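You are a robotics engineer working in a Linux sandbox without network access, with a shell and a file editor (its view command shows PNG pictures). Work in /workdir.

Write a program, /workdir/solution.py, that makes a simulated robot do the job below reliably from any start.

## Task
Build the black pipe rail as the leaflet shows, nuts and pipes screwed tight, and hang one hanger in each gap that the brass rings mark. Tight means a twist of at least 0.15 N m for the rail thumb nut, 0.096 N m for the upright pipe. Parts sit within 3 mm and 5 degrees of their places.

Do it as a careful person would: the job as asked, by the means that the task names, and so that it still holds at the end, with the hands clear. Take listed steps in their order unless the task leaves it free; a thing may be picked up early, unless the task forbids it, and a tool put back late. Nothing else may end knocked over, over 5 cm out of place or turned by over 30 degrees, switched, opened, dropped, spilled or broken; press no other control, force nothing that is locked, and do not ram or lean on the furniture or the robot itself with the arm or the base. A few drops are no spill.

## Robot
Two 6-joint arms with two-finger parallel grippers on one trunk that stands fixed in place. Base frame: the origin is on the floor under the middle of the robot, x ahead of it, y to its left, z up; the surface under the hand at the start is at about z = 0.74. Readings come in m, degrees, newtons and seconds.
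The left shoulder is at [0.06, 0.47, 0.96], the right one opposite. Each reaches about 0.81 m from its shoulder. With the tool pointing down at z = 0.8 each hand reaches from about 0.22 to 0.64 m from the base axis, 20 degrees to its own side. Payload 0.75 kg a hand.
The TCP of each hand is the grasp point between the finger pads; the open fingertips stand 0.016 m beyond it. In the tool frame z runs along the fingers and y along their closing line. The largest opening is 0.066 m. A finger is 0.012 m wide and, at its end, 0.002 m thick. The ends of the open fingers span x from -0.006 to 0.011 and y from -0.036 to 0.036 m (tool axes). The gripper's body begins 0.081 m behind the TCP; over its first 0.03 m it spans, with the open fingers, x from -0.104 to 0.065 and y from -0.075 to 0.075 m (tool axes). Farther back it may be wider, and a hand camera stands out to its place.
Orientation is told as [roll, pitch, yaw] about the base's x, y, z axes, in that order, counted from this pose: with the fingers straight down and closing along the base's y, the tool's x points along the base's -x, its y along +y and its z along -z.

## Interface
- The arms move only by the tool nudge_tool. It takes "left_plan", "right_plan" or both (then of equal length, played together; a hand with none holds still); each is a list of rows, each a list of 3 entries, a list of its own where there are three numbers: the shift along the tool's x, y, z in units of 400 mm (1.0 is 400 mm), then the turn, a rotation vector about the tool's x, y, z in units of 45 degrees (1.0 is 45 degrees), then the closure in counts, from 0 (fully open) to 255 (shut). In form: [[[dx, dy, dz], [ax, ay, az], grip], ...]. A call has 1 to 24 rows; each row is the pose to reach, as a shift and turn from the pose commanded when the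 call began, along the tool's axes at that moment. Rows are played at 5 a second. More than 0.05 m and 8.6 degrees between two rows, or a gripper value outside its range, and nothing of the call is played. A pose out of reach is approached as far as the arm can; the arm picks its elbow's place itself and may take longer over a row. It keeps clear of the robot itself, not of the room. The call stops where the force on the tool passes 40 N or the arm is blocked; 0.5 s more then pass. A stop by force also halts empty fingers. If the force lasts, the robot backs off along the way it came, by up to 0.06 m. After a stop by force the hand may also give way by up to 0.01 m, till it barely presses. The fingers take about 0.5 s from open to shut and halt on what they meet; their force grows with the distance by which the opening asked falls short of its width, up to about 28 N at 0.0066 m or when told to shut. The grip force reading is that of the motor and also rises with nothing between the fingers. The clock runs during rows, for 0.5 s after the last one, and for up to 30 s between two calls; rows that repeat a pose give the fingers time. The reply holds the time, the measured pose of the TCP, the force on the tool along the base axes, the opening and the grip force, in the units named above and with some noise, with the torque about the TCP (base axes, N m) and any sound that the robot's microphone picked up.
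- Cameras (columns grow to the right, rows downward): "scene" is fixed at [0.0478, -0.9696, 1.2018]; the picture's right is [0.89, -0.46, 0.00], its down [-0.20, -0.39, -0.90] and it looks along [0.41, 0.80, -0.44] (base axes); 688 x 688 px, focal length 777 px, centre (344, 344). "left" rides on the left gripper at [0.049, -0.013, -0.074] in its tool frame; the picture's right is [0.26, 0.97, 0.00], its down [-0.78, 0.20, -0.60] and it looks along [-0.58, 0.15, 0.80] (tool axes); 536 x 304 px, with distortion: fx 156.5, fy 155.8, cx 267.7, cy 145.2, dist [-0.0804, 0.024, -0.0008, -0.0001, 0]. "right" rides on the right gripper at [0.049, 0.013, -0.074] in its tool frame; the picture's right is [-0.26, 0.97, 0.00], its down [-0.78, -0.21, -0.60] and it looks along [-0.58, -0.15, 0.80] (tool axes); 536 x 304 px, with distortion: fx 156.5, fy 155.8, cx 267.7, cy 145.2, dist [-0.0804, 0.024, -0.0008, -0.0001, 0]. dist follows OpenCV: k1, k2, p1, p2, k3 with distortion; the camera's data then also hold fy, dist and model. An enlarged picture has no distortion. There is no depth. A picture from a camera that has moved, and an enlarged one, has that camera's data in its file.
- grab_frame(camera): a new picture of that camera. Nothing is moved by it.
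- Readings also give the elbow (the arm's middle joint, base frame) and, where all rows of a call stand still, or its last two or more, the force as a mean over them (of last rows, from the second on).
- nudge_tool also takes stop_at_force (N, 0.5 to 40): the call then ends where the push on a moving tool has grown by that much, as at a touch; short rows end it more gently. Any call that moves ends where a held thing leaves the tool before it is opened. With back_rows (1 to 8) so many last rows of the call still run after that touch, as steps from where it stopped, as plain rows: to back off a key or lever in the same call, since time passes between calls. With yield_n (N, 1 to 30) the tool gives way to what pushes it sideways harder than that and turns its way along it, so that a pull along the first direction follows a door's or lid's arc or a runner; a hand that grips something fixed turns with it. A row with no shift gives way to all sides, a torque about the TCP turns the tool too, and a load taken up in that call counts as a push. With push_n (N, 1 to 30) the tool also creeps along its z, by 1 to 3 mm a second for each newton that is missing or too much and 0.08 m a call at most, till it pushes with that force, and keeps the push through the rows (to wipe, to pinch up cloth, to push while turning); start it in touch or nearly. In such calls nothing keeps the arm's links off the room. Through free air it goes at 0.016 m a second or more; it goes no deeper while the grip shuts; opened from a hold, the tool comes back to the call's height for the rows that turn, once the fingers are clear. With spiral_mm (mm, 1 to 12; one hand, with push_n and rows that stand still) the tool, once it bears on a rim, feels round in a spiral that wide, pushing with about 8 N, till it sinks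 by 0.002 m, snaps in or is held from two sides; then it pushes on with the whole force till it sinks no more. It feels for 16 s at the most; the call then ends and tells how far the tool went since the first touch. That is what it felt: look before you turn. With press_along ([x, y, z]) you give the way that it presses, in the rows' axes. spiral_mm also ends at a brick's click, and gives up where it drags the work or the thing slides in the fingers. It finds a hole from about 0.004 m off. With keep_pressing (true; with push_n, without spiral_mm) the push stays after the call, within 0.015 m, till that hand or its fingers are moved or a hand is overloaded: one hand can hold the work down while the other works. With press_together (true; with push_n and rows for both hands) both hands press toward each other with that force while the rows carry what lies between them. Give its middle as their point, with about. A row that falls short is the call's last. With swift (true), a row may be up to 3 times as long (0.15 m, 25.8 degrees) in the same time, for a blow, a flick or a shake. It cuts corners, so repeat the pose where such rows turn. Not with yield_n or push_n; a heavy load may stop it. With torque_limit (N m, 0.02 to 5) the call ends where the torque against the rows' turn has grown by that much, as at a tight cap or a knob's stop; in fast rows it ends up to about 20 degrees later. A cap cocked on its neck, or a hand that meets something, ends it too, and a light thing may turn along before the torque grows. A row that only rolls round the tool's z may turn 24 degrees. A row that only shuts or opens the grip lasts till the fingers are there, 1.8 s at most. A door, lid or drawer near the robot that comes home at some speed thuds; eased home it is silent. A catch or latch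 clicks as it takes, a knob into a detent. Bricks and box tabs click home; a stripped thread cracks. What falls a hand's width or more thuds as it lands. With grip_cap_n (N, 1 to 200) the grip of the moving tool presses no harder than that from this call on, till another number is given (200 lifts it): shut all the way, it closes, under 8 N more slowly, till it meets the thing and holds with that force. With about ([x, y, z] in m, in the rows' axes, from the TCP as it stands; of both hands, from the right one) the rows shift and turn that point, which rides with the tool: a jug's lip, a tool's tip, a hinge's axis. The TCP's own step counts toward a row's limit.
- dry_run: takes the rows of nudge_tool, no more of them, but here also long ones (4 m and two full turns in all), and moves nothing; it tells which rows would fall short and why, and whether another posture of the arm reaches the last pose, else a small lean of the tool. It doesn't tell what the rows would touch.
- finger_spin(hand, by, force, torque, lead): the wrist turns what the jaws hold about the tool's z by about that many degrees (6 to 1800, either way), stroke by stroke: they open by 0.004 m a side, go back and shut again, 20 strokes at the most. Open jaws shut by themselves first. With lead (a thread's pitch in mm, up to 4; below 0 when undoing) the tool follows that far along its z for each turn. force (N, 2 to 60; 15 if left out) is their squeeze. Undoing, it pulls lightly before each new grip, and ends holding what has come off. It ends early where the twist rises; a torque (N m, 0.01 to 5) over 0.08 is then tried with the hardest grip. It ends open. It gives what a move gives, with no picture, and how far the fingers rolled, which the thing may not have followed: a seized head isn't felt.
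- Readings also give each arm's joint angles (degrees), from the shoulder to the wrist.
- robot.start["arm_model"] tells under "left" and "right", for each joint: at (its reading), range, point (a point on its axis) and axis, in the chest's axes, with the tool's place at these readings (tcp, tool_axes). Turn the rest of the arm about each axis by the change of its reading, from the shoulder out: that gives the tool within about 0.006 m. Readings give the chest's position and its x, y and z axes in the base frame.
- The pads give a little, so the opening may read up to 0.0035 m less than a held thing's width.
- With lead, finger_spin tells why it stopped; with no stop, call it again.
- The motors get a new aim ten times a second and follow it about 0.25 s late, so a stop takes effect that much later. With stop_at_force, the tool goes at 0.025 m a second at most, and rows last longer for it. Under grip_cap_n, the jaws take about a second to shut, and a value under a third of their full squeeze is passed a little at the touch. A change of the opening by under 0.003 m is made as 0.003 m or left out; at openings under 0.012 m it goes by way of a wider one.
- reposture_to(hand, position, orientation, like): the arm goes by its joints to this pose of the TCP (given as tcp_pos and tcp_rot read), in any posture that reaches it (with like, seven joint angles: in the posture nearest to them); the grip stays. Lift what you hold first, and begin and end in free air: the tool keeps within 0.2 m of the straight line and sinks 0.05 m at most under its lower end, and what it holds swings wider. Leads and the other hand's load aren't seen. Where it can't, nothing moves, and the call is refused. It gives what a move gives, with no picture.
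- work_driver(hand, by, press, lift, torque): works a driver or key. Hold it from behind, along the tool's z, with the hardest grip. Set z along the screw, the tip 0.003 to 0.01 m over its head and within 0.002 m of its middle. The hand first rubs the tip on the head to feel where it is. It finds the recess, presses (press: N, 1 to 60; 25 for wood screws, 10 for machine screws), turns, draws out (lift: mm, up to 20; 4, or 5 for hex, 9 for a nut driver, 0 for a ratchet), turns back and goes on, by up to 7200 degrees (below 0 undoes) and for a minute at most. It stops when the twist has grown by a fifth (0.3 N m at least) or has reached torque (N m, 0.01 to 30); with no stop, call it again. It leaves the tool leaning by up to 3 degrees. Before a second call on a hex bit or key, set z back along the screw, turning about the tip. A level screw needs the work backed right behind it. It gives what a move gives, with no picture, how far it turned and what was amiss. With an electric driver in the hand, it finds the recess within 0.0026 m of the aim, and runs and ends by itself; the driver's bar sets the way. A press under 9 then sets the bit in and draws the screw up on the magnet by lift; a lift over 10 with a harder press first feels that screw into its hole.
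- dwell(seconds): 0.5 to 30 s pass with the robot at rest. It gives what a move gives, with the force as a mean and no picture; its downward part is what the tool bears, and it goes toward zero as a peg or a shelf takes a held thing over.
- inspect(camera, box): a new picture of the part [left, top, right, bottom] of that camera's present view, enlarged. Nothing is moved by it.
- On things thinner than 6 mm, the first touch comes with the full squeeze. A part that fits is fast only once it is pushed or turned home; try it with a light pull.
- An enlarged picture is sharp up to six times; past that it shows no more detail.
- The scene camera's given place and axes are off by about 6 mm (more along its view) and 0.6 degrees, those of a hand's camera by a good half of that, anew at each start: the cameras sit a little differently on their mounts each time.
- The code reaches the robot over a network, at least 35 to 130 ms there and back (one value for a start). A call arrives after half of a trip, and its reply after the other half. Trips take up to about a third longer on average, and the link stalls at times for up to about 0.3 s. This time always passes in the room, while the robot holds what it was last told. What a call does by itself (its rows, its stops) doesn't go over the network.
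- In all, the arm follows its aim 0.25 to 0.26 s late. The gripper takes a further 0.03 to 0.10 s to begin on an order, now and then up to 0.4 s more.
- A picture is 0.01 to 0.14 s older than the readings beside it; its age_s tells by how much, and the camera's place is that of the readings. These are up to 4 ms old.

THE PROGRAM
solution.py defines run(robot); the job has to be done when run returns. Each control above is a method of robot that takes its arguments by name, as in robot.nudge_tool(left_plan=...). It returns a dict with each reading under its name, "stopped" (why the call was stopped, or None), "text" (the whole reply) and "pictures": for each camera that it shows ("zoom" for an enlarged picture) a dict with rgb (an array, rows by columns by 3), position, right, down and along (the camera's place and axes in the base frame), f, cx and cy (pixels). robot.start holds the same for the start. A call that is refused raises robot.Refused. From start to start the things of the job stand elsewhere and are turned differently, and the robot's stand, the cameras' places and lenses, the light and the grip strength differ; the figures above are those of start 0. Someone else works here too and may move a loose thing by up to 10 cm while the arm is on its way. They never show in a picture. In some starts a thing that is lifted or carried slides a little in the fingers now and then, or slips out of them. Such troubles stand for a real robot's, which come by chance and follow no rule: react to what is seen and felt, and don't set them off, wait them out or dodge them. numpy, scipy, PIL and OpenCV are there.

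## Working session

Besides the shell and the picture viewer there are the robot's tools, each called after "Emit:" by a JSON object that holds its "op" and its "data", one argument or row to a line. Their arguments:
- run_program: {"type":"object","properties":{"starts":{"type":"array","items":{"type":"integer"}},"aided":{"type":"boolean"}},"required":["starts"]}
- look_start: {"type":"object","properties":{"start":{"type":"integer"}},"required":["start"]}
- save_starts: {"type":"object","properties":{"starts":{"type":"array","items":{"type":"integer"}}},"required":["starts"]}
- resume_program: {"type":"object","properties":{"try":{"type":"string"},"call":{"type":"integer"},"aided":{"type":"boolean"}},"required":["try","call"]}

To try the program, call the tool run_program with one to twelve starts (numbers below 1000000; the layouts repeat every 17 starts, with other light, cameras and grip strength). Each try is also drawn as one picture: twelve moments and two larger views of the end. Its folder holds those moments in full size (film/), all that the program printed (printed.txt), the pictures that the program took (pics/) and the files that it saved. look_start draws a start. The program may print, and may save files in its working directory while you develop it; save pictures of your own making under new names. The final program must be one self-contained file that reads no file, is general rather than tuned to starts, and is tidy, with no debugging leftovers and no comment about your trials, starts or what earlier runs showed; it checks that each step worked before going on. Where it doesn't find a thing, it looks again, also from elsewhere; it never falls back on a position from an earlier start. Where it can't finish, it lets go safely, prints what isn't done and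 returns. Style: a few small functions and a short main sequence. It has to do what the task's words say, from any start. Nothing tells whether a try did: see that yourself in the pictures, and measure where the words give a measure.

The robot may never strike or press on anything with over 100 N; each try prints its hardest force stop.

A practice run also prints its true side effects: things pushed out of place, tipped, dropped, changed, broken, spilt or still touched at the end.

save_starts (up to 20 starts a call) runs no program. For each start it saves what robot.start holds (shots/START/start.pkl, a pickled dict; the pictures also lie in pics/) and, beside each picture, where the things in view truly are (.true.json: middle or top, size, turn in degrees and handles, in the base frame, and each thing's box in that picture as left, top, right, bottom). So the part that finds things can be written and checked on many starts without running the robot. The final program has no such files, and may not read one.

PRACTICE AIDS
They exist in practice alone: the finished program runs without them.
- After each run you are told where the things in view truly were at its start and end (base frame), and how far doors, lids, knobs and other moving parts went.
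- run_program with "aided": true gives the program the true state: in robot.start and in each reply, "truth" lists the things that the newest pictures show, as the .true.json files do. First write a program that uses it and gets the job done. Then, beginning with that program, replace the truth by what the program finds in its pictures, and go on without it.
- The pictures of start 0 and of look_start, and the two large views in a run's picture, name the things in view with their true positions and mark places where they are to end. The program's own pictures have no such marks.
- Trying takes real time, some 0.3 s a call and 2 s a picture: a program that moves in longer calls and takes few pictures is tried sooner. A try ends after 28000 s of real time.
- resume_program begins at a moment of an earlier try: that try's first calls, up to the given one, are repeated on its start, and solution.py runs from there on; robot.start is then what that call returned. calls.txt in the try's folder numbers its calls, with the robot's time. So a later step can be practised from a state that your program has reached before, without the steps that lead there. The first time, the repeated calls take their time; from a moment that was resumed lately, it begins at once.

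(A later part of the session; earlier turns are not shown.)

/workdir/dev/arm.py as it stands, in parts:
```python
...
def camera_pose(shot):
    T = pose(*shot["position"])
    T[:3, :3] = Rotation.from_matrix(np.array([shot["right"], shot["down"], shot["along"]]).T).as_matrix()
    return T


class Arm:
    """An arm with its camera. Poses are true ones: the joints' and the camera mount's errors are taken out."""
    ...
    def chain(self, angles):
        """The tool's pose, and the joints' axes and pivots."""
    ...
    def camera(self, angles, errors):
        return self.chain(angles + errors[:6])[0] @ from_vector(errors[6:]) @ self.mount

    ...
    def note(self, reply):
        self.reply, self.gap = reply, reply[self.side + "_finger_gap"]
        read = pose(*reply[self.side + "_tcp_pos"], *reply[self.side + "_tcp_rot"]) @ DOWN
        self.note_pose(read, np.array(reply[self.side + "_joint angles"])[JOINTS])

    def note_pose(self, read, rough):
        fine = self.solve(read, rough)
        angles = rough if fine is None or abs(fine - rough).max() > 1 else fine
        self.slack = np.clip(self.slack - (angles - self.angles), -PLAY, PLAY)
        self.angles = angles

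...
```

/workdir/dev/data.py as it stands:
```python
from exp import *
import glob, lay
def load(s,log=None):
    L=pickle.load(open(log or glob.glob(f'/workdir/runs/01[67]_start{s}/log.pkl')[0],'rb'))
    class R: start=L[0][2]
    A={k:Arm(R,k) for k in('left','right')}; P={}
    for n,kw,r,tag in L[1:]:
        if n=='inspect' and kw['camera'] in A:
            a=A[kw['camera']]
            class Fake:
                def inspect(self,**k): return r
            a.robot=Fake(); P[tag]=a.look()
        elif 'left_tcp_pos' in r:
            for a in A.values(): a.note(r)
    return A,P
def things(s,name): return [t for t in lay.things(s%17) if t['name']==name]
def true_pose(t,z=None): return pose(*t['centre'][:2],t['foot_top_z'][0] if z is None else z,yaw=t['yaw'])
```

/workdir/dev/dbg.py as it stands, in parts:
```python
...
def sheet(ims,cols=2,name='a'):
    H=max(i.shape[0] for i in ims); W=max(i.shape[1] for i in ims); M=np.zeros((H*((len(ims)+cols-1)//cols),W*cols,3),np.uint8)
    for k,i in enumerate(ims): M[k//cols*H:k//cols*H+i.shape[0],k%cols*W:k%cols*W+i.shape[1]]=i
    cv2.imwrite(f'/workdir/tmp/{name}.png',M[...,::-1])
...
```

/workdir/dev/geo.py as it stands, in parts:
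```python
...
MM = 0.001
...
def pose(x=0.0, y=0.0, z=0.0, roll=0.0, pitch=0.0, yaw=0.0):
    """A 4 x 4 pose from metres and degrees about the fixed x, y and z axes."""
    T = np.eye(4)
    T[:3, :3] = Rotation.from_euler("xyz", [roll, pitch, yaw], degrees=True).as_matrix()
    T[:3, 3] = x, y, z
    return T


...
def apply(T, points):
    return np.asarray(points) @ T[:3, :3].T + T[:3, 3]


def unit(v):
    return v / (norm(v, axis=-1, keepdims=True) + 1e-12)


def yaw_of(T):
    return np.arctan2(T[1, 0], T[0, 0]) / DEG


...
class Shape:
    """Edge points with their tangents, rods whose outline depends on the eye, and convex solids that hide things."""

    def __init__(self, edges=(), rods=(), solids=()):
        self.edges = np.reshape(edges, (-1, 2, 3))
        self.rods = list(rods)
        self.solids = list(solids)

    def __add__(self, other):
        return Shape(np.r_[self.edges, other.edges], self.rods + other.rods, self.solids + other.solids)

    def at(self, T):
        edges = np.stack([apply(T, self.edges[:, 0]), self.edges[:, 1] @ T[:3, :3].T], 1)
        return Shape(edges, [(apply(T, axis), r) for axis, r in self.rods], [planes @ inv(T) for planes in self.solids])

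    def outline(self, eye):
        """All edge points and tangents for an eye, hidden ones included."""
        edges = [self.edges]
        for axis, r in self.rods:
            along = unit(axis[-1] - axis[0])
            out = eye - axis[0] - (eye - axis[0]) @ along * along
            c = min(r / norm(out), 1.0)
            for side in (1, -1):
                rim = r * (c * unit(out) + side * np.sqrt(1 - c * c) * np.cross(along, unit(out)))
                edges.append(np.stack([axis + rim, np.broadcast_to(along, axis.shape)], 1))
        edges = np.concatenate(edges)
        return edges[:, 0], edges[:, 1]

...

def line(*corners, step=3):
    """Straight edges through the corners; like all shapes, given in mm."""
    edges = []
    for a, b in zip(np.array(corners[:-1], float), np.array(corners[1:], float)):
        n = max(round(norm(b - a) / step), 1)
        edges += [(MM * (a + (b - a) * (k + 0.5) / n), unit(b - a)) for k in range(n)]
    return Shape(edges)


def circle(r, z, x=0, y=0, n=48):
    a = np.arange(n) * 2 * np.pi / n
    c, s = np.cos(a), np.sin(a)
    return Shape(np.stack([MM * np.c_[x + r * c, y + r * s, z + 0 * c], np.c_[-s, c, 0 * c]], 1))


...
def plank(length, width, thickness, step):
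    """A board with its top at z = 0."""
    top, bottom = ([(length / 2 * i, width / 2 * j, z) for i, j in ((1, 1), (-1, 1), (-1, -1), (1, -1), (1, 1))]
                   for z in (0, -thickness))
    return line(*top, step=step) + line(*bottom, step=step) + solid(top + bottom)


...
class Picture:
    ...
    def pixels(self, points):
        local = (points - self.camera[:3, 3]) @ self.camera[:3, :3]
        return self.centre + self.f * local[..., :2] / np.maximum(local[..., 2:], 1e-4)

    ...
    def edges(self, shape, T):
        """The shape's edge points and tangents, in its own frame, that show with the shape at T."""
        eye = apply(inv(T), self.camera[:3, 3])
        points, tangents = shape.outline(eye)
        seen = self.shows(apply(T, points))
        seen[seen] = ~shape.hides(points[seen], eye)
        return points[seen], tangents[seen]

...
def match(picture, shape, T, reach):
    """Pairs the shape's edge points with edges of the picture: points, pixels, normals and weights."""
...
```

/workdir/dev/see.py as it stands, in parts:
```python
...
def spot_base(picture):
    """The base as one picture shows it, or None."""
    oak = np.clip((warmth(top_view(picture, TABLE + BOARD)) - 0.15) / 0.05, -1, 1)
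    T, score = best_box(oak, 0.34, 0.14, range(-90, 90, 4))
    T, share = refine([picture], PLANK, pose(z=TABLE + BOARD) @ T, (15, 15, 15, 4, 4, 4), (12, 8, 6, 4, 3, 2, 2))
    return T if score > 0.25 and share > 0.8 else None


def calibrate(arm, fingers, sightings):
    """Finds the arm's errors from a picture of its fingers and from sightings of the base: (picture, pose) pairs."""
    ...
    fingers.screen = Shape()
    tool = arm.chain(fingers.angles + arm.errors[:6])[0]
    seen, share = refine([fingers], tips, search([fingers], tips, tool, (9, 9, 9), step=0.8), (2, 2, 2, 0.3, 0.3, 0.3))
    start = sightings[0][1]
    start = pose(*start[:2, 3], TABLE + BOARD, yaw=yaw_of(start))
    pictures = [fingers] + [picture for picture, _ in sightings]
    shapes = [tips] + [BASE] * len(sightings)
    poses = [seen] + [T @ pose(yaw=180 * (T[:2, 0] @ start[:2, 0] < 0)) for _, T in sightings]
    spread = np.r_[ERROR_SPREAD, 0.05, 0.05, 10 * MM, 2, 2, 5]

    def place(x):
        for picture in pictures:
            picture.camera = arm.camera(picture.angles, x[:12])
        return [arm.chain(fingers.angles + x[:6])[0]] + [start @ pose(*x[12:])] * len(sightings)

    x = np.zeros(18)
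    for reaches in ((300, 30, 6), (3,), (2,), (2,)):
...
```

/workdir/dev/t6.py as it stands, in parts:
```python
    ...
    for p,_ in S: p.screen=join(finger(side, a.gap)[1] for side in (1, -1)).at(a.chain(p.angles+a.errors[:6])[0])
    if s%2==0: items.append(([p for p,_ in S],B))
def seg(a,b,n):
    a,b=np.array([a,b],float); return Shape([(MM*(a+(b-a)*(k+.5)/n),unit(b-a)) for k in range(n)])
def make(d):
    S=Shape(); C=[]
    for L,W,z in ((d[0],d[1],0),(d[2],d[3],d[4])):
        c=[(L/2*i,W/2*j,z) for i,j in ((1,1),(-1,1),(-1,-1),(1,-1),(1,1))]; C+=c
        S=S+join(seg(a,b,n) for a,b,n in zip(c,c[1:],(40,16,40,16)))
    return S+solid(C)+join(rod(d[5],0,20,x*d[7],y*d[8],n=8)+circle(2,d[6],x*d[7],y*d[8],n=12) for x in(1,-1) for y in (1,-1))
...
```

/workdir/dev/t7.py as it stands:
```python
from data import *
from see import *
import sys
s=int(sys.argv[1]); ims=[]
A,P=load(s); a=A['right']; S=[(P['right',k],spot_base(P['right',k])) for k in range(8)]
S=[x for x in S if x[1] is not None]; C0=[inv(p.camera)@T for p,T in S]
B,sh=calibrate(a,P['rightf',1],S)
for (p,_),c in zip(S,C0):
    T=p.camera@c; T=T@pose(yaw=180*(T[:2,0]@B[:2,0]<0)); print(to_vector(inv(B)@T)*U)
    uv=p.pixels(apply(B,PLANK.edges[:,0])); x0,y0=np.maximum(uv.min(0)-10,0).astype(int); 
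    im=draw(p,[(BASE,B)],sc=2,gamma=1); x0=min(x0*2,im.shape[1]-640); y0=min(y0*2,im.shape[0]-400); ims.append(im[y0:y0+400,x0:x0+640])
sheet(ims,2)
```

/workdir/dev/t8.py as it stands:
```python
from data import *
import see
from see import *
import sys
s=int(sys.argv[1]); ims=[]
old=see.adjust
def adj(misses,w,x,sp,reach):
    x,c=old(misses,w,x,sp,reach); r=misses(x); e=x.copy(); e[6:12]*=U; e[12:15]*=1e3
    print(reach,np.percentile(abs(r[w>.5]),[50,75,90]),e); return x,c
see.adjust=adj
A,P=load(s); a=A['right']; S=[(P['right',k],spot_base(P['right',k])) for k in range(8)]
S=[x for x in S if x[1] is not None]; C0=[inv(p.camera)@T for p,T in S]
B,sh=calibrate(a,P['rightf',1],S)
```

```bash
cd /workdir/dev; cat kin.py | sed -n 1,40p; cat > t11.py <<'E'
from data import *
from see import *
import sys
from scipy.optimize import least_squares
class R: start=pickle.load(open('/workdir/shots/4/start.pkl','rb'))
for s in map(int,sys.argv[1:]):
    class R: start=pickle.load(open(glob.glob(f'/workdir/runs/01[67]_start{s}/log.pkl')[0],'rb'))[0][2]
    a=Arm(R,'right')
    e0,B,D=pickle.load(open(f'/workdir/tmp/S{s}.pkl','rb'))
    def taus(q):
        T,ax,pv=a.chain(q); W=[((pv[1]+pv[2])/2,7.8),((pv[2]+pv[4])/2,8.8),(apply(T,[0.01,0,-.12]),7.8)]
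        return np.array([0]+[sum(np.cross(p-pv[j],[0,0,-w])@ax[j] for p,w in W[min(j-1,2):]) for j in range(1,6)])
    TA=[taus(d[0]) for d in D]; prev=[a.rest]+[d[0] for d in D[:-1]]; qm=np.mean([d[0] for d in D],0)
    def res(x,mode):
        out=[]; y=x[16:]
        Bx=pose(*B[:2,3],.761,yaw=yaw_of(B))@pose(*x[12:15]*MM,*(y[:2] if mode=='tilt' else (0,0)),x[15])
        for (q,f,c,z,(pts,uv,n,w)),tau,qp in zip(D,TA,prev):
            e=np.r_[x[:6],x[6:12]/U]
            if mode=='comp': e[:6]+=y*tau*[1,.2,.2,1,1,1]
            if mode=='sign': e[:6]+=y*np.tanh(tau/.03)
            if mode=='back': e[:6]+=y*np.sign(q-qp)
            if mode=='gain': e[:6]+=y*(q-qm)/50
            L=apply(inv(a.camera(q,e))@Bx,pts); u=L[:,:2]/L[:,2:]
            if mode=='lens': u=u*(1+y[0]/100+y[1]/100*(u**2).sum(1,keepdims=True))+y[2:4]/f
            out.append(((c+f*u-uv)*n).sum(1)[w>.5])
        return np.concatenate(out)
    x0=np.r_[e0[:6],e0[6:]*U,np.zeros(10)]
    for mode in ('none','tilt','lens','comp','sign','back','gain'):
        f=least_squares(lambda x:np.r_[res(x,mode),(x[6:9]-x0[6:9])*2,x[9:12]*.8,x[:6]*.1,x[14]*.1,x[16:]*.2],x0,loss='soft_l1',f_scale=.4,max_nfev=25)
        print(s,mode,'%.0f'%f.cost,np.percentile(abs(f.fun),[50,75]),f.x[:6],f.x[16:])
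E
(python t11.py 101 103 108 102 > ../tmp/o1 &  python t11.py 107 110 114 100 > ../tmp/o2; wait); cat ../tmp/o1 ../tmp/o2
```

```text
from dbg import *
def finger(side, gap):
    blade=[(7,0,16),(-3,0,16),(7,2.5,16),(-3,2.5,16),(20,0,-36),(20,22,-36),(-14,0,-58),(-14,28,-58)]
    knuckle=[(x,y,z) for x,z in ((20,-36),(31,-49),(31,-58),(24,-80),(-14,-80),(-14,-58)) for y in (0,29)]
    return join(solid([(x,side*(y+gap/2/MM),z) for x,y,z in c]) for c in (blade,knuckle))
def fingers(gap): return finger(1,gap)+finger(-1,gap)
def mount(side):
    s=1 if side=='right' else -1
    T=np.eye(4); T[:3,:3]=Rotation.from_matrix([[-0.256*s,-0.776,-0.5765],[0.9667,-0.2052*s,-0.153*s],[0,-0.5965,0.8026]]).as_matrix(); T[:3,3]=0.0486,0.0129*s,-0.074
    return T
JJ=[0,1,3,4,5,6]
class Kin:
    def __init__(s,m):
        s.axis=unit(np.array(m['axis'])[JJ]); s.point=np.array(m['point'])[JJ]+[0,0,0.96]; s.at=np.array(m['at'])[JJ]
        s.home=np.eye(4); s.home[:3,:3]=Rotation.from_matrix(np.array(m['tool_axes']).T).as_matrix(); s.home[:3,3]=np.array(m['tcp'])+[0,0,0.96]
    def fk(s,q,full=False):
        T=np.eye(4); ax=[]
        for w,p,a in zip(s.axis,s.point,(q-s.at)*DEG):
            ax.append((T[:3,:3]@w,apply(T,p))); J=from_vector(np.r_[0,0,0,w*a]); J[:3,3]=p-J[:3,:3]@p; T=T@J
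        return (T@s.home,ax) if full else T@s.home
    def ik(s,T,q):
        q=np.array(q,float)
        for _ in range(20):
            H,ax=s.fk(q,True); e=np.r_[T[:3,3]-H[:3,3],Rotation.from_matrix(T[:3,:3]@H[:3,:3].T).as_rotvec()]
            J=np.array([np.r_[np.cross(w,H[:3,3]-p),w] for w,p in ax]).T
            q+=np.linalg.solve(J,e)/DEG
            if abs(e).max()<1e-7: break
        return q
    def torque(s,q):
        T,ax=s.fk(q,True)
        com=[(ax[2][1]+ax[1][1])/2,(ax[4][1]+ax[2][1])/2,apply(T,np.array([-0.01,0,-0.12]))]; mass=[0.8,0.9,0.8]
        return np.array([sum(np.cross(com[k]-ax[j][1],[0,0,-9.8*mass[k]])@ax[j][0] for k in ([0,1,2] if j<2 else [1,2] if j==2 else [2])) for j in range(6)])
101 none 141 [0.28 0.67] [ 0.    0.42 -0.84 -3.05  0.52  0.93] [0. 0. 0. 0. 0. 0.]
101 tilt 135 [0.27 0.67] [-0.   -0.8  -1.03 -2.95  0.84  1.09] [ 1.19 -1.17  0.    0.    0.    0.  ]
101 lens 132 [0.32 0.64] [-0.01  0.27 -0.46 -3.25  0.52  0.46] [ 1.79 -0.52 -0.12  0.4   0.    0.  ]
101 comp 129 [0.25 0.66] [ 0.01  3.28 -3.43 -2.97  0.94  0.91] [-0.   -0.96  1.79  0.79  0.23 -6.03]
101 sign 137 [0.28 0.65] [ 0.01  0.25 -0.37 -2.94  0.35  0.88] [-0.    0.06 -0.09 -0.04 -0.12 -0.01]
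101 back 117 [0.25 0.55] [-0.    0.56 -0.77 -2.85  0.92  1.62] [ 0.17 -0.01  0.1  -0.11  0.08  0.03]
101 gain 124 [0.26 0.65] [ 0.    0.11 -0.49 -2.89  0.81  0.91] [ 0.46 -0.76 -0.68 -0.44 -0.6  -0.12]
103 none 187 [0.23 0.55] [ 0.    0.   -0.16 -0.12 -1.15 -0.03] [0. 0. 0. 0. 0. 0.]
103 tilt 185 [0.22 0.57] [-0.   -0.51 -0.06 -0.15 -1.09 -0.09] [ 0.02 -0.44  0.    0.    0.    0.  ]
103 lens 185 [0.22 0.56] [ 0.01 -0.1  -0.16 -0.12 -1.13 -0.04] [ 0.24 -0.22  0.29  0.61  0.    0.  ]
103 comp 182 [0.22 0.54] [ 0.    0.81 -0.33 -0.14 -1.1  -0.05] [-0.   -0.34 -0.09  0.22 -0.34  1.5 ]
103 sign 184 [0.23 0.55] [-0.01 -0.03  0.01 -0.11 -1.23 -0.01] [ 0.   -0.01  0.    0.04 -0.01  0.12]
103 back 182 [0.23 0.55] [-0.01 -0.16  0.07 -0.13 -1.18 -0.04] [ 0.01 -0.03 -0.04 -0.04 -0.01 -0.03]
103 gain 183 [0.22 0.54] [-0.01  0.1  -0.24 -0.13 -1.17 -0.08] [-0.16 -0.4  -0.22 -0.18 -0.16 -0.05]
108 none 138 [0.25 0.55] [ 0.01 -0.31 -0.15  0.82 -0.46 -2.51] [0. 0. 0. 0. 0. 0.]
108 tilt 134 [0.22 0.51] [-0.   -1.18 -0.31  0.79 -0.24 -2.65] [-0.81 -0.91  0.    0.    0.    0.  ]
108 lens 136 [0.23 0.55] [ 0.   -0.41 -0.16  0.82 -0.37 -2.67] [ 0.19 -0.36  0.62  0.55  0.    0.  ]
108 comp 135 [0.23 0.54] [-0.01  0.1  -1.62  0.9  -0.57 -2.39] [ 0.   -0.16  2.04 -0.1  -0.67  0.49]
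108 sign 137 [0.24 0.53] [ 0.   -0.31 -0.18  0.78 -0.31 -2.62] [-0.   -0.08 -0.04  0.03  0.   -0.16]
108 back 135 [0.22 0.52] [ 0.01  1.23 -1.29  1.06 -0.79 -1.14] [-0.05 -0.01  0.19  0.12  0.17 -0.01]
108 gain 134 [0.24 0.51] [ 0.    0.38 -0.42  0.83 -0.64 -2.56] [-0.32 -0.32 -0.02 -0.14  0.19  0.06]
102 none 128 [0.18 0.43] [ 0.02 -0.08  0.01 -0.01  0.46 -1.21] [0. 0. 0. 0. 0. 0.]
102 tilt 128 [0.18 0.44] [-0.   -0.1   0.04 -0.04  0.46 -1.23] [-0.07  0.04  0.    0.    0.    0.  ]
102 lens 126 [0.18 0.4 ] [-0.02 -0.07 -0.01 -0.02  0.51 -1.18] [-0.31 -0.23 -0.05 -0.72  0.    0.  ]
102 comp 128 [0.18 0.43] [ 0.01  0.19  0.01 -0.01  0.56 -1.22] [-0.   -0.1  -0.35 -0.08 -0.08 -1.93]
102 sign 128 [0.19 0.43] [ 0.   -0.07  0.   -0.01  0.48 -1.21] [-0.   -0.02  0.   -0.   -0.01 -0.05]
102 back 127 [0.18 0.42] [ 0.01 -0.07 -0.01  0.03  0.49 -1.16] [ 0.02  0.01 -0.01 -0.01 -0.01 -0.01]
102 gain 127 [0.18 0.43] [ 0.   -0.23  0.08  0.01  0.5  -1.19] [ 0.07  0.2   0.11  0.04  0.12 -0.02]
107 none 185 [0.37 0.8 ] [0.02 1.27 0.2  1.05 1.2  0.36] [0. 0. 0. 0. 0. 0.]
107 tilt 174 [0.32 0.79] [ 0.    0.95 -0.46  1.52  1.54  0.74] [1.74 0.33 0.   0.   0.   0.  ]
107 lens 180 [0.32 0.82] [0.02 1.34 0.28 0.97 1.26 0.47] [-1.2   0.26 -0.83 -0.05  0.    0.  ]
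107 comp 178 [0.32 0.81] [ 0.    2.51 -1.23  1.08  0.6   0.51] [ 0.   -0.33  2.08  0.28  0.17  9.63]
107 sign 181 [0.36 0.85] [0.   1.32 0.23 0.92 0.95 0.32] [-0.    0.32  0.06  0.05  0.09  0.28]
107 back 171 [0.33 0.79] [0.01 0.49 1.14 0.73 1.14 0.69] [ 0.01 -0.04  0.03 -0.06  0.13 -0.08]
107 gain 170 [0.31 0.77] [-0.01  1.62  0.64  0.85  0.51  0.37] [-0.52 -1.46 -1.08 -0.31 -1.09 -0.07]
110 none 182 [0.29 0.72] [ 0.02 -0.02  0.65  1.52  0.58  0.09] [0. 0. 0. 0. 0. 0.]
110 tilt 169 [0.27 0.68] [-0.    0.29  0.38  1.69  0.59  0.18] [1.11 0.4  0.   0.   0.   0.  ]
110 lens 179 [0.29 0.71] [ 0.01 -0.19  0.81  1.48  0.53  0.09] [ 0.03 -0.4  -0.19 -0.38  0.    0.  ]
110 comp 179 [0.3  0.72] [-0.01  0.09  1.64  1.48  0.87  0.11] [-0.   -0.   -1.98 -0.02  0.27 -1.79]
110 sign 180 [0.3 0.7] [0.   0.01 0.25 1.48 0.88 0.06] [ 0.    0.    0.06  0.08  0.07 -0.26]
110 back 173 [0.31 0.72] [0.01 0.05 0.76 1.5  0.31 0.13] [-0.08  0.06  0.08 -0.07  0.01 -0.12]
110 gain 176 [0.3  0.74] [ 0.02  0.66  0.18  1.38  0.22 -0.04] [-0.85 -0.5  -0.14 -0.1  -0.09 -0.09]
114 none 195 [0.21 0.58] [-0.02  0.23 -0.69 -2.93  0.03  0.45] [0. 0. 0. 0. 0. 0.]
114 tilt 192 [0.2  0.55] [-0.   -0.04 -0.46 -3.03 -0.03  0.39] [-0.47 -0.31  0.    0.    0.    0.  ]
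114 lens 194 [0.2  0.58] [-0.    0.26 -0.72 -2.95  0.07  0.34] [-0.31 -0.41 -0.16  0.11  0.    0.  ]
114 comp 190 [0.19 0.57] [-0.    0.58 -2.43 -2.85  0.12  0.44] [-0.   -0.11  2.16  0.86  0.64 -3.82]
114 sign 194 [0.21 0.59] [-0.    0.16 -0.55 -2.9   0.06  0.42] [ 0.    0.04 -0.14 -0.02 -0.04 -0.07]
114 back 189 [0.2  0.56] [ 0.   -0.17 -0.19 -2.8  -0.14  0.51] [ 0.03  0.05 -0.02 -0.02  0.03 -0.05]
114 gain 189 [0.19 0.58] [ 0.01 -1.73  0.95 -2.84  0.34  0.33] [ 1.07  0.45 -0.4  -0.4  -0.53 -0.03]
100 none 252 [0.24 0.52] [ 0.05  0.23 -0.38 -1.38  2.83 -0.33] [0. 0. 0. 0. 0. 0.]
100 tilt 250 [0.25 0.52] [-0.02  0.4  -0.49 -1.28  2.81 -0.24] [-0.32  0.13  0.    0.    0.    0.  ]
100 lens 245 [0.24 0.5 ] [ 0.    0.02 -0.35 -1.4   2.89 -0.42] [ 0.44 -0.46 -0.19  0.34  0.    0.  ]
100 comp 247 [0.24 0.49] [ 0.02 -0.92 -0.97 -1.37  2.59 -0.36] [-0.    0.34  2.16  0.49  0.05 -1.27]
100 sign 250 [0.25 0.49] [-0.01  0.09 -0.34 -1.42  2.95 -0.33] [ 0.    0.02 -0.09  0.02  0.02 -0.19]
100 back 240 [0.23 0.48] [ 0.01  0.   -0.17 -1.28  2.94 -0.33] [ 0.06  0.01 -0.08  0.02 -0.03  0.03]
100 gain 246 [0.23 0.51] [-0.01 -1.33  1.25 -1.46  2.61 -0.27] [ 0.29  0.01 -0.56 -0.21 -0.62 -0.03]
```

```bash
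cd /workdir; ls runs/016_start101 runs/016_start101/pics | head -60; cat runs/016_start101/calls.txt | cut -c1-150 | head -30; python -c "
import json;print(json.load(open('runs/016_start101/pics/'+sorted(__import__('os').listdir('runs/016_start101/pics'))[6])))" | cut -c1-600
```

```text
runs/016_start101:
calls.txt
film
film.png
log.pkl
pics
printed.txt
solution.py

runs/016_start101/pics:
000_left.json
000_left.png
000_right.json
000_right.png
000_scene.json
000_scene.png
004_zoom.json
004_zoom.png
006_zoom.json
006_zoom.png
007_zoom.json
007_zoom.png
010_zoom.json
010_zoom.png
012_zoom.json
012_zoom.png
015_zoom.json
015_zoom.png
017_zoom.json
017_zoom.png
018_zoom.json
018_zoom.png
021_zoom.json
021_zoom.png
023_zoom.json
023_zoom.png
026_zoom.json
026_zoom.png
028_zoom.json
028_zoom.png
030_zoom.json
030_zoom.png
033_zoom.json
033_zoom.png
035_zoom.json
035_zoom.png
037_zoom.json
037_zoom.png
038_zoom.json
038_zoom.png
041_zoom.json
041_zoom.png
043_zoom.json
043_zoom.png
044_zoom.json
044_zoom.png
046_zoom.json
046_zoom.png
049_zoom.json
049_zoom.png
1 2.9 s nudge_tool
2 5.5 s nudge_tool
3 5.5 s inspect
4 9.0 s nudge_tool
5 9.0 s inspect
6 9.1 s inspect
7 12.3 s nudge_tool
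8 12.3 s inspect
9 16.9 s nudge_tool
10 17.0 s inspect
11 19.4 s nudge_tool
12 19.4 s inspect
13 20.8 s nudge_tool
14 20.9 s inspect
15 20.9 s inspect
16 24.7 s nudge_tool
17 24.8 s inspect
18 27.8 s nudge_tool
19 27.8 s inspect
20 30.0 s nudge_tool
21 30.0 s inspect
22 31.8 s nudge_tool
23 31.9 s inspect
24 33.6 s nudge_tool
25 33.7 s inspect
26 35.5 s nudge_tool
27 35.5 s inspect
28 36.7 s nudge_tool
29 36.7 s inspect
30 38.6 s nudge_tool
{'position': [0.3309, -0.1273, 1.1146], 'right': [0.257, 0.9664, -0.0007], 'down': [0.7783, -0.2066, 0.593], 'along': [0.573, -0.153, -0.8051], 'f': 147.7, 'cx': 267.6, 'cy': 145.3, 'age_s': 0.097}
```

```bash
cd /workdir/dev; cat > t12.py <<'E'
from data import *
import sys
for s in (101,107,102):
  L=pickle.load(open(glob.glob(f'/workdir/runs/01[67]_start{s}/log.pkl')[0],'rb'))
  class R: start=L[0][2]
  a=Arm(R,'right'); print(s)
  for n,kw,r,tag in L[1:]:
    if n=='inspect' and kw['camera']=='right':
        z=r['pictures']['zoom']; q=a.angles.copy(); a.note_pose(pose(*-a.lens_offset) @ camera_pose(z) @ inv(a.mount), a.angles); print(tag,z.get('age_s'),a.angles-q,[k for k in z if k not in('rgb','position','right','down','along','f','cx','cy')])
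    elif 'left_tcp_pos' in r: a.note(r)
E
python t12.py
```

```text
101
('right', 0) 0.097 [-0.03  0.08 -0.22  0.01  0.12  0.02] ['age_s']
('right', 1) 0.094 [-0.01  0.02 -0.07  0.    0.04 -0.1 ] ['age_s']
('rightf', 1) 0.098 [-0.01 -0.01  0.01 -0.   -0.   -0.09] ['age_s']
('right', 2) 0.082 [-0.01 -0.01 -0.01 -0.02 -0.   -0.09] ['age_s']
('right', 3) 0.099 [ 0.02  0.01 -0.06  0.01  0.01  0.1 ] ['age_s']
('right', 4) 0.107 [ 0.04 -0.03 -0.01 -0.14  0.11  0.09] ['age_s']
('right', 5) 0.094 [ 0.02  0.18 -0.4   0.12  0.29 -0.05] ['age_s']
('rightf', 5) 0.107 [ 0.01  0.12 -0.19  0.18  0.11 -0.13] ['age_s']
('right', 6) 0.081 [-0.02  0.03 -0.15  0.06  0.16  0.02] ['age_s']
('right', 7) 0.079 [-0.01  0.   -0.02 -0.05  0.07 -0.05] ['age_s']
('right', 8) 0.089 [-0.06 -0.03 -0.01  0.12  0.07 -0.07] ['age_s']
('right', 9) 0.086 [-0.03  0.06 -0.19  0.01  0.18 -0.01] ['age_s']
('right', 10) 0.083 [ 0.02 -0.01 -0.06 -0.12  0.   -0.07] ['age_s']
('right', 11) 0.08 [ 0.05 -0.02 -0.03 -0.06  0.12  0.09] ['age_s']
107
('right', 0) 0.033 [-0.03  0.02 -0.02 -0.   -0.06 -0.  ] ['age_s']
('right', 1) 0.046 [-0.02  0.08 -0.08 -0.01  0.06 -0.17] ['age_s']
('rightf', 1) 0.026 [-0.01 -0.02  0.03 -0.   -0.01 -0.03] ['age_s']
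('right', 2) 0.025 [ 0.01  0.08 -0.14  0.01  0.09 -0.07] ['age_s']
('right', 3) 0.032 [-0.04  0.07 -0.12  0.04  0.11  0.08] ['age_s']
('right', 4) 0.033 [ 0.01  0.02  0.07 -0.16 -0.05  0.03] ['age_s']
('right', 5) 0.027 [ 0.01  0.05 -0.08  0.14  0.04 -0.01] ['age_s']
('rightf', 5) 0.03 [-0.    0.04 -0.07  0.08  0.04 -0.02] ['age_s']
('right', 6) 0.052 [-0.   -0.08  0.1  -0.03 -0.07  0.09] ['age_s']
('right', 7) 0.053 [-0.01 -0.01  0.04 -0.06 -0.03 -0.01] ['age_s']
('right', 8) 0.044 [-0.09  0.08 -0.08  0.09  0.14 -0.17] ['age_s']
('right', 9) 0.047 [ 0.    0.07 -0.07 -0.02  0.    0.05] ['age_s']
('right', 10) 0.04 [-0.    0.01 -0.04  0.03  0.   -0.08] ['age_s']
('right', 11) 0.043 [-0.01  0.   -0.04  0.04  0.19 -0.03] ['age_s']
102
('right', 0) 0.042 [ 0.06  0.16 -0.15  0.    0.05  0.1 ] ['age_s']
('right', 1) 0.051 [-0.01 -0.04  0.02  0.21  0.05 -0.05] ['age_s']
('rightf', 1) 0.048 [-0.   -0.    0.    0.01 -0.   -0.02] ['age_s']
('right', 2) 0.047 [ 0.01  0.05 -0.03  0.2   0.14 -0.01] ['age_s']
('right', 3) 0.03 [ 0.02 -0.06  0.08  0.18 -0.07 -0.02] ['age_s']
('right', 4) 0.032 [ 0.02 -0.09  0.1  -0.13 -0.08 -0.05] ['age_s']
('right', 5) 0.048 [ 0.01  0.03 -0.04  0.21 -0.05 -0.06] ['age_s']
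('rightf', 5) 0.045 [ 0.    0.03 -0.05  0.05  0.01 -0.  ] ['age_s']
('right', 6) 0.03 [ 0.06  0.05 -0.03 -0.07  0.07  0.08] ['age_s']
('right', 7) 0.053 [ 0.06  0.02  0.02 -0.03  0.08  0.04] ['age_s']
('right', 8) 0.041 [ 0.09 -0.05  0.08  0.16 -0.01  0.01] ['age_s']
('right', 9) 0.044 [ 0.02  0.09 -0.14  0.02  0.04 -0.  ] ['age_s']
('right', 10) 0.046 [ 0.03 -0.1   0.16  0.04 -0.09 -0.02] ['age_s']
('right', 11) 0.025 [ 0.05 -0.13  0.17 -0.05  0.03  0.06] ['age_s']
```

```bash
cd /workdir/dev; python - <<'E'
s=open('see.py').read()
s=s.replace("0.05, 0.05, 10 * MM, 2, 2, 5]","0.05, 0.05, 3 * MM, 0.1, 0.1, 5]")
open('see.py','w').write(s)
E
rm -f ../tmp/a.png; python t7.py 107
```

```text
[ 0.13 -0.79  0.62  1.49  0.03 -0.02]
[-3.22 -0.5  -6.14  6.42  0.03 -0.01]
[-0.14 -0.34 -8.37  7.82 -0.04 -0.17]
[ 2.46 -0.89 -4.52  4.08 -0.27 -0.01]
[-0.04 -0.43 -0.6   1.4   0.13  0.1 ]
[ 0.22 -0.15 -0.04  0.53  0.15 -0.01]
[11.74  0.36 -7.57  6.13  0.09  0.25]
```

View /workdir/tmp/a.png

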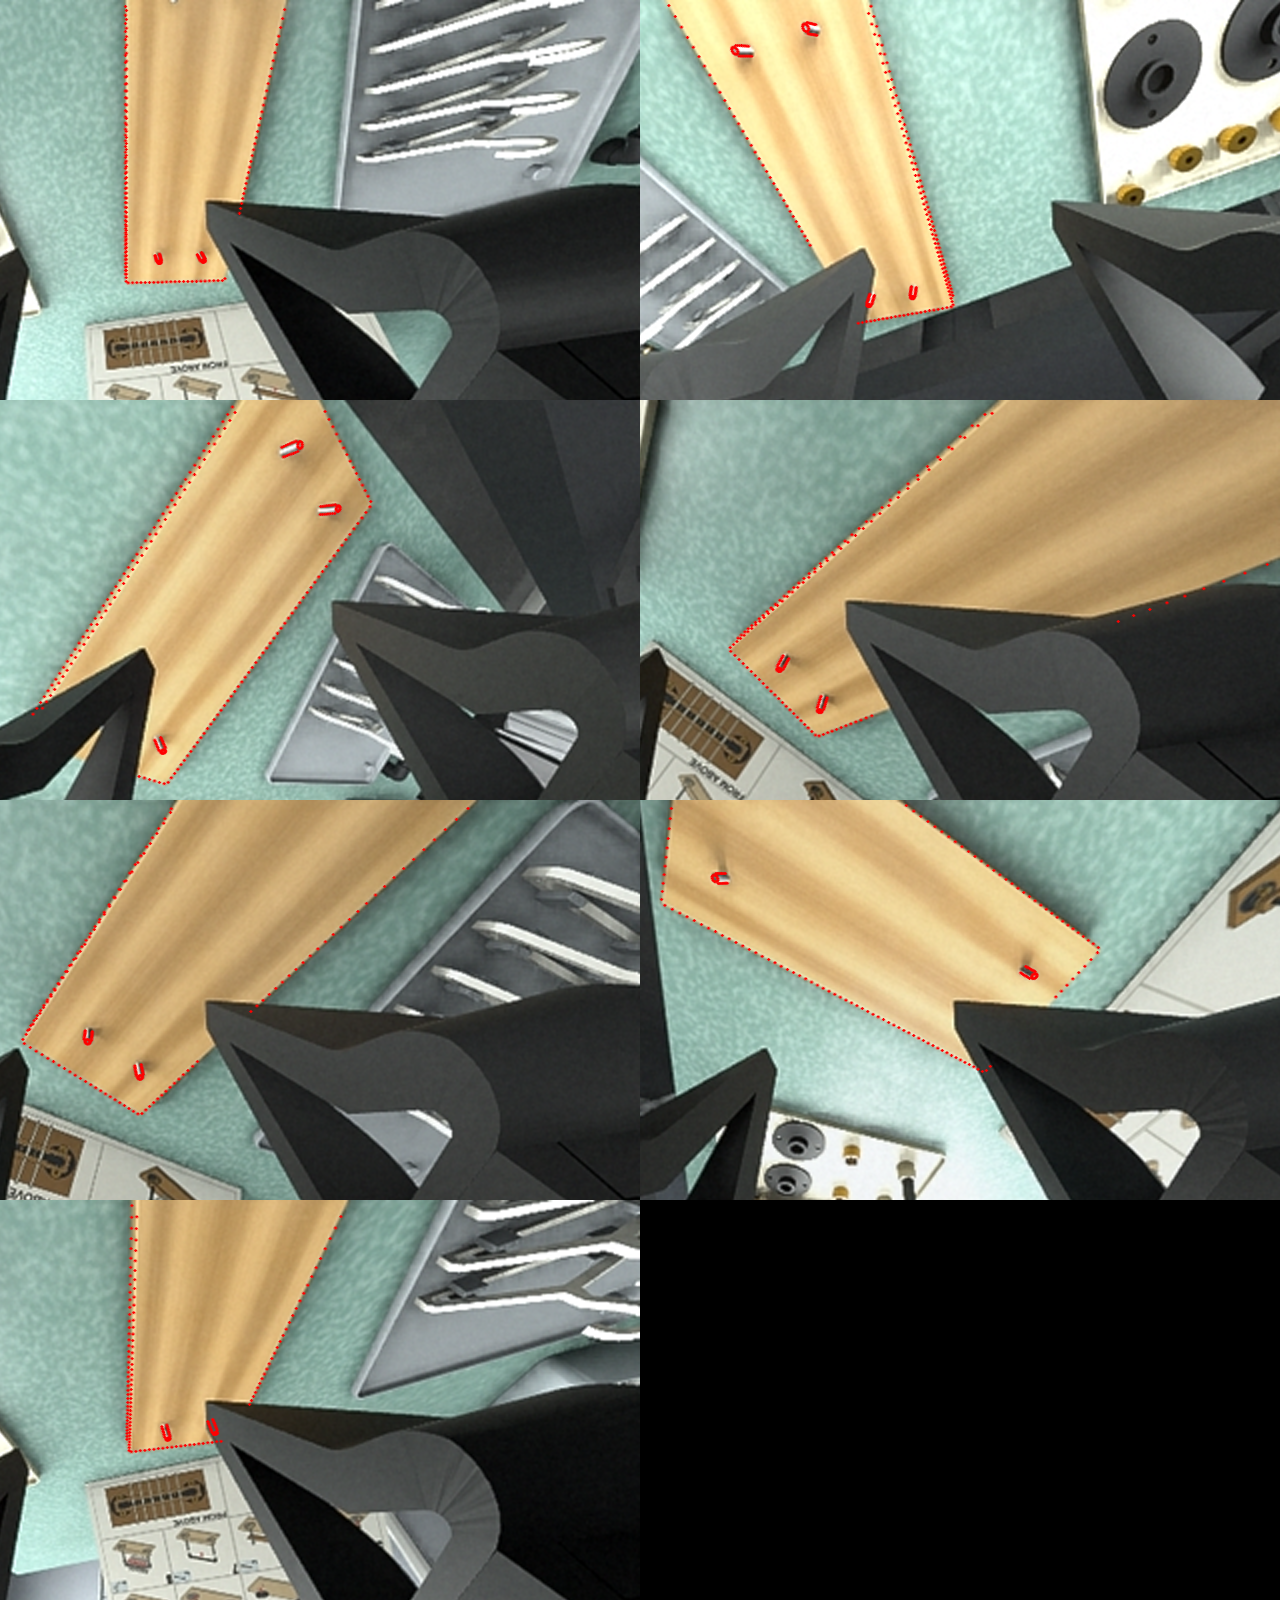

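```bash
cd /workdir/dev; python - <<'E'
s=open('geo.py').read()
s=s.replace('''    """Edge points with their tangents, rods whose outline depends on the eye, and convex solids that hide things."""
''','''    """Edges, rods whose outline depends on the eye, and convex solids that hide things.

    An edge is a point, its tangent and, for one that shows only against the background, the normal of its side face."""
''')
s=s.replace("np.reshape(edges, (-1, 2, 3))","np.reshape(edges, (-1, 3, 3))")
s=s.replace("""        edges = np.stack([apply(T, self.edges[:, 0]), self.edges[:, 1] @ T[:3, :3].T], 1)
""","""        edges = self.edges @ T[:3, :3].T + np.outer([1, 0, 0], T[:3, 3])
""")
s=s.replace("        edges = [self.edges]\n","        edges = [self.edges[((eye - self.edges[:, 0]) * self.edges[:, 2]).sum(1) <= 0, :2]]\n")
s=s.replace("def line(*corners, step=3):","def line(*corners, step=3, brink=False):")
s=s.replace("edges += [(MM * (a + (b - a) * (k + 0.5) / n), unit(b - a)) for k in range(n)]","edges += [(MM * (a + (b - a) * (k + 0.5) / n), unit(b - a), np.cross(b - a, [0, 0, brink])) for k in range(n)]")
s=s.replace("np.c_[-s, c, 0 * c]], 1))","np.c_[-s, c, 0 * c], np.zeros((n, 3))], 1))")
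s=s.replace("return line(*top, step=step) +","return line(*top, step=step, brink=True) +")
open('geo.py','w').write(s)
s=open('t6.py').read()
s=s.replace("def seg(a,b,n):","def seg(a,b,n,br):").replace("unit(b-a)) for k","unit(b-a),np.cross(b-a,[0,0,br])) for k").replace("seg(a,b,n) for","seg(a,b,n,z==0) for").replace("(8,6))","(8,3))").replace("if s%2==0","if s%3==0").replace("((0,3),(1,4),(4,7),(8,3))","((0,3),(1,4),(2,2),(3,3))")
open('t6.py','w').write(s)
E
rm -f ../tmp/a.png; time python t6.py
```

```text
100 8 0.76 [ 0.11  0.14 -0.31 -1.41  2.8  -0.65 -1.35  2.83 -6.42 -0.12 -0.1   0.19] [-5.52 -3.25  1.26] -0.5
101 8 0.66 [ 0.62 -0.05  0.43 -3.34 -0.04  0.11 -2.58 -3.12  2.52  0.34  0.15  0.08] [ 3.96 -4.7   0.94] 0.9
102 8 0.82 [-0.32  0.01  0.07 -0.    0.36 -1.21  0.33 -0.47 -1.88  0.17  0.28  0.05] [-0.74 -1.28  0.1 ] -0.4
103 8 0.69 [-0.01  0.03 -0.14 -0.14 -1.26  0.21  4.16 -1.    4.37 -0.08 -0.23 -0.14] [ 5.47 -0.95  1.55] 0.8
104 8 0.71 [-0.1  -0.17  0.67  0.82 -0.95  0.19  1.41  0.61 -2.93  0.33 -0.01  0.21] [-1.22  2.45 -1.35] 0.3
105 8 0.73 [ 0.74 -0.23  0.14  0.27 -0.32  3.12 -1.66  0.98 -1.3   0.07  0.11  0.23] [-4.03  5.59  1.73] 0.3
106 8 0.76 [-0.21 -0.12  0.6  -0.27  0.95 -0.61  0.02 -0.8   4.84  0.37  0.11 -0.12] [-3.87 -2.84 -0.28] 0.0
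107 8 0.74 [-0.11 -0.33  0.06  1.47  1.51  0.8   1.27 -3.16 -4.56  0.04  0.18 -0.04] [-7.74  4.34  1.36] 0.0
108 8 0.65 [-1.05 -0.29  0.03  0.9  -0.65 -2.89  4.51  3.38 -6.53 -0.17  0.5   0.47] [ 7.35 -4.49  1.85] -0.8
109 8 0.67 [ 0.64 -0.15 -0.31 -1.08  1.16  1.68 -0.46  1.39  4.68 -0.06  0.27  0.07] [-2.84  2.7   3.66] 0.1
110 8 0.71 [-0.16 -0.18  0.53  1.57  0.69  0.33 -2.84 -1.07  0.92 -0.25  0.03 -0.06] [-7.49  2.52  0.56] 0.2
111 8 0.80 [-0.17  0.3  -0.56 -0.61 -1.3  -0.93  1.88  3.84  3.3  -0.17  0.06  0.12] [10.49 -2.7   0.7 ] -0.6
112 8 0.79 [-0.57  0.09 -0.22  0.06 -2.05 -2.52 -3.83 -2.99  6.73  0.16  0.16 -0.1 ] [11.46 -3.06  0.58] -0.7
113 8 0.79 [-0.82  0.41 -0.85  1.67  1.2  -1.83  3.51  4.93 -4.22 -0.18  0.11  0.17] [ 2.25 -0.7   0.82] -0.3
114 8 0.73 [ 0.73  0.32 -0.54 -2.89 -0.32  0.94  2.1  -2.6  -9.23  0.22 -0.    0.03] [ 3.55 -2.12  1.68] 0.4
115 7 0.79 [ 1.63  0.36 -0.45 -4.32  0.03  3.17 -0.23 -2.29  5.4  -0.1  -0.18  0.38] [-0.13 -0.33  0.87] -0.1
116 6 0.72 [-1.45 -0.44  0.26  4.83  0.37 -2.25 -1.    2.43 -3.71 -0.03  0.19  0.32] [-0.86  1.36  0.58] -0.4
dims [339.63 139.51 339.4  138.68 -19.7    3.18  22.76 125.07  28.01] +- [0.36 0.19 1.   0.5  0.68 0.09 0.41 0.15 0.1 ] med 0.30
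[760.89 762.49 762.78 761.47 762.53]
real	1m24.284s
user	1m44.756s
sys	0m0.720s
```

```bash
cd /workdir/dev; python t7.py 101; python t7.py 108; python t7.py 109; python t8.py 101; python t8.py 109
```

```text
[ 1.45  0.95 -0.33 -1.07 -0.59 -0.13]
[-0.61  0.36 -1.09 -0.81 -1.04 -0.1 ]
[-1.87  0.34 -0.15 -0.88 -0.67 -0.07]
[ 0.46  1.8  -7.41 -2.64 -1.38 -0.64]
[-0.98 -2.17  0.24 -0.79 -0.45  0.2 ]
[-0.87  0.19 -2.22 -0.1  -0.64  0.04]
[ 1.93 -7.25 -1.84  4.54  0.26 -0.42]
[-1.27  0.04  0.01 -0.67 -0.57  0.24]
[-1.56 -6.02 -7.93  1.01  0.1   0.03]
[-1.21  0.28  1.71  0.52 -0.11  0.2 ]
[-0.94  0.08 -0.25 -0.63 -0.61 -0.07]
[-1.02 -0.39  0.1   0.44 -0.39  0.1 ]
[-1.92 -4.97  0.83  4.59 -0.1   0.38]
[ 0.77  0.39  0.06  0.18 -0.16  0.16]
[ 0.05 -4.58 -2.67  2.8  -0.18  0.01]
[0.27 0.18 0.55 0.51 0.22 0.29]
[ 1.08  5.47 -0.58 -4.12  0.94  0.27]
[ 0.36  5.   -2.19 -4.01  0.02  0.09]
[-4.82  0.47 -3.3   0.62 -0.41 -0.09]
[-0.84 -0.59  0.65  0.11 -0.24 -0.02]
[ 0.74 -0.18  0.09 -0.02 -0.06  0.07]
[-0.24  3.08 -1.26 -2.24 -0.24 -0.04]
[ 4.86  2.38 -4.43  0.2   0.09  0.17]
[-0.11 -0.23  0.18 -0.04 -0.02 -0.02]
300 [0.64 1.03 2.06] [  0.48   0.17   0.45  -3.32  -0.25   0.63  -2.5   -3.12   2.17   0.35   0.51   0.11  12.35 -26.9   -1.61   0.3   -0.04  -0.24]
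30 [0.62 1.03 2.06] [  0.5    0.16   0.41  -3.31  -0.21   0.62  -2.51  -3.12   2.19   0.35   0.49   0.1   12.3  -26.63  -1.35   0.27  -0.04  -0.2 ]
6 [0.39 1.   2.13] [  0.65   0.02   0.21  -3.32   0.08   0.48  -2.57  -3.13   2.39   0.32   0.26   0.08  12.01 -25.03   1.03   0.06  -0.08   0.08]
3 [0.32 0.86 1.67] [  0.64  -0.03   0.33  -3.32   0.02   0.2   -2.58  -3.12   2.5    0.33   0.19   0.09  11.98 -25.16   0.95   0.    -0.08   0.23]
2 [0.31 0.87 1.65] [  0.62  -0.04   0.41  -3.33  -0.02   0.13  -2.58  -3.12   2.52   0.34   0.16   0.08  11.97 -25.48   0.94  -0.    -0.06   0.32]
2 [0.31 0.87 1.63] [  0.62  -0.05   0.43  -3.34  -0.04   0.11  -2.58  -3.12   2.52   0.34   0.15   0.08  12.03 -25.58   0.94  -0.    -0.06   0.34]
300 [0.63 0.94 1.42] [ 0.77 -0.5  -0.78 -1.06  1.73  1.85 -0.34  1.39  4.4  -0.1   0.54  0.02  5.92 -9.08  8.94 -0.15  0.3  -1.39]
30 [0.62 0.94 1.42] [ 0.76 -0.48 -0.81 -1.05  1.74  1.86 -0.35  1.39  4.42 -0.1   0.54  0.02  5.9  -8.98  8.88 -0.15  0.28 -1.42]
6 [0.5  0.9  1.57] [ 0.68 -0.24 -0.93 -1.03  1.65  1.8  -0.41  1.4   4.57 -0.09  0.45  0.05  5.72 -8.36  7.36 -0.12  0.11 -1.53]
3 [0.35 0.87 1.67] [ 0.66 -0.1  -0.69 -1.01  1.4   1.81 -0.46  1.41  4.67 -0.05  0.33  0.09  5.81 -9.29  4.94 -0.07  0.03 -1.59]
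2 [0.32 0.91 1.86] [ 0.66 -0.07 -0.49 -1.03  1.24  1.76 -0.46  1.4   4.68 -0.03  0.27  0.09  6.12 -9.86  3.82 -0.04  0.01 -1.53]
2 [0.31 0.99 1.99] [  0.64  -0.15  -0.31  -1.08   1.16   1.68  -0.46   1.39   4.68  -0.06   0.27   0.07   6.55 -10.39   3.66  -0.04   0.01  -1.42]
```

```bash
cd /workdir/dev; cat > t13.py <<'E'
from data import *
from see import *
import sys
s=int(sys.argv[1]); ims=[]
A,P=load(s); a=A['right']; S=[(P['right',k],spot_base(P['right',k])) for k in range(8)]
S=[x for x in S if x[1] is not None]
B,sh=calibrate(a,P['rightf',1],S)
for p,_ in S:
    pts,uv,n,w=match(p,BASE,B,4); u0=p.pixels(apply(B,pts)); im=cv2.resize(p.rgb,None,fx=1.4,fy=1.4)
    for u,v,ww in zip(u0,uv,w):
        if ww>.5: cv2.line(im,tuple((u*1.4).astype(int)),tuple(((u+(v-u)*10)*1.4).astype(int)),(255,0,0),1)
    ims.append(im[:330,50:700])
sheet(ims,2)
E
rm -f ../tmp/a.png; python t13.py 101
```

```text
(no output)
```

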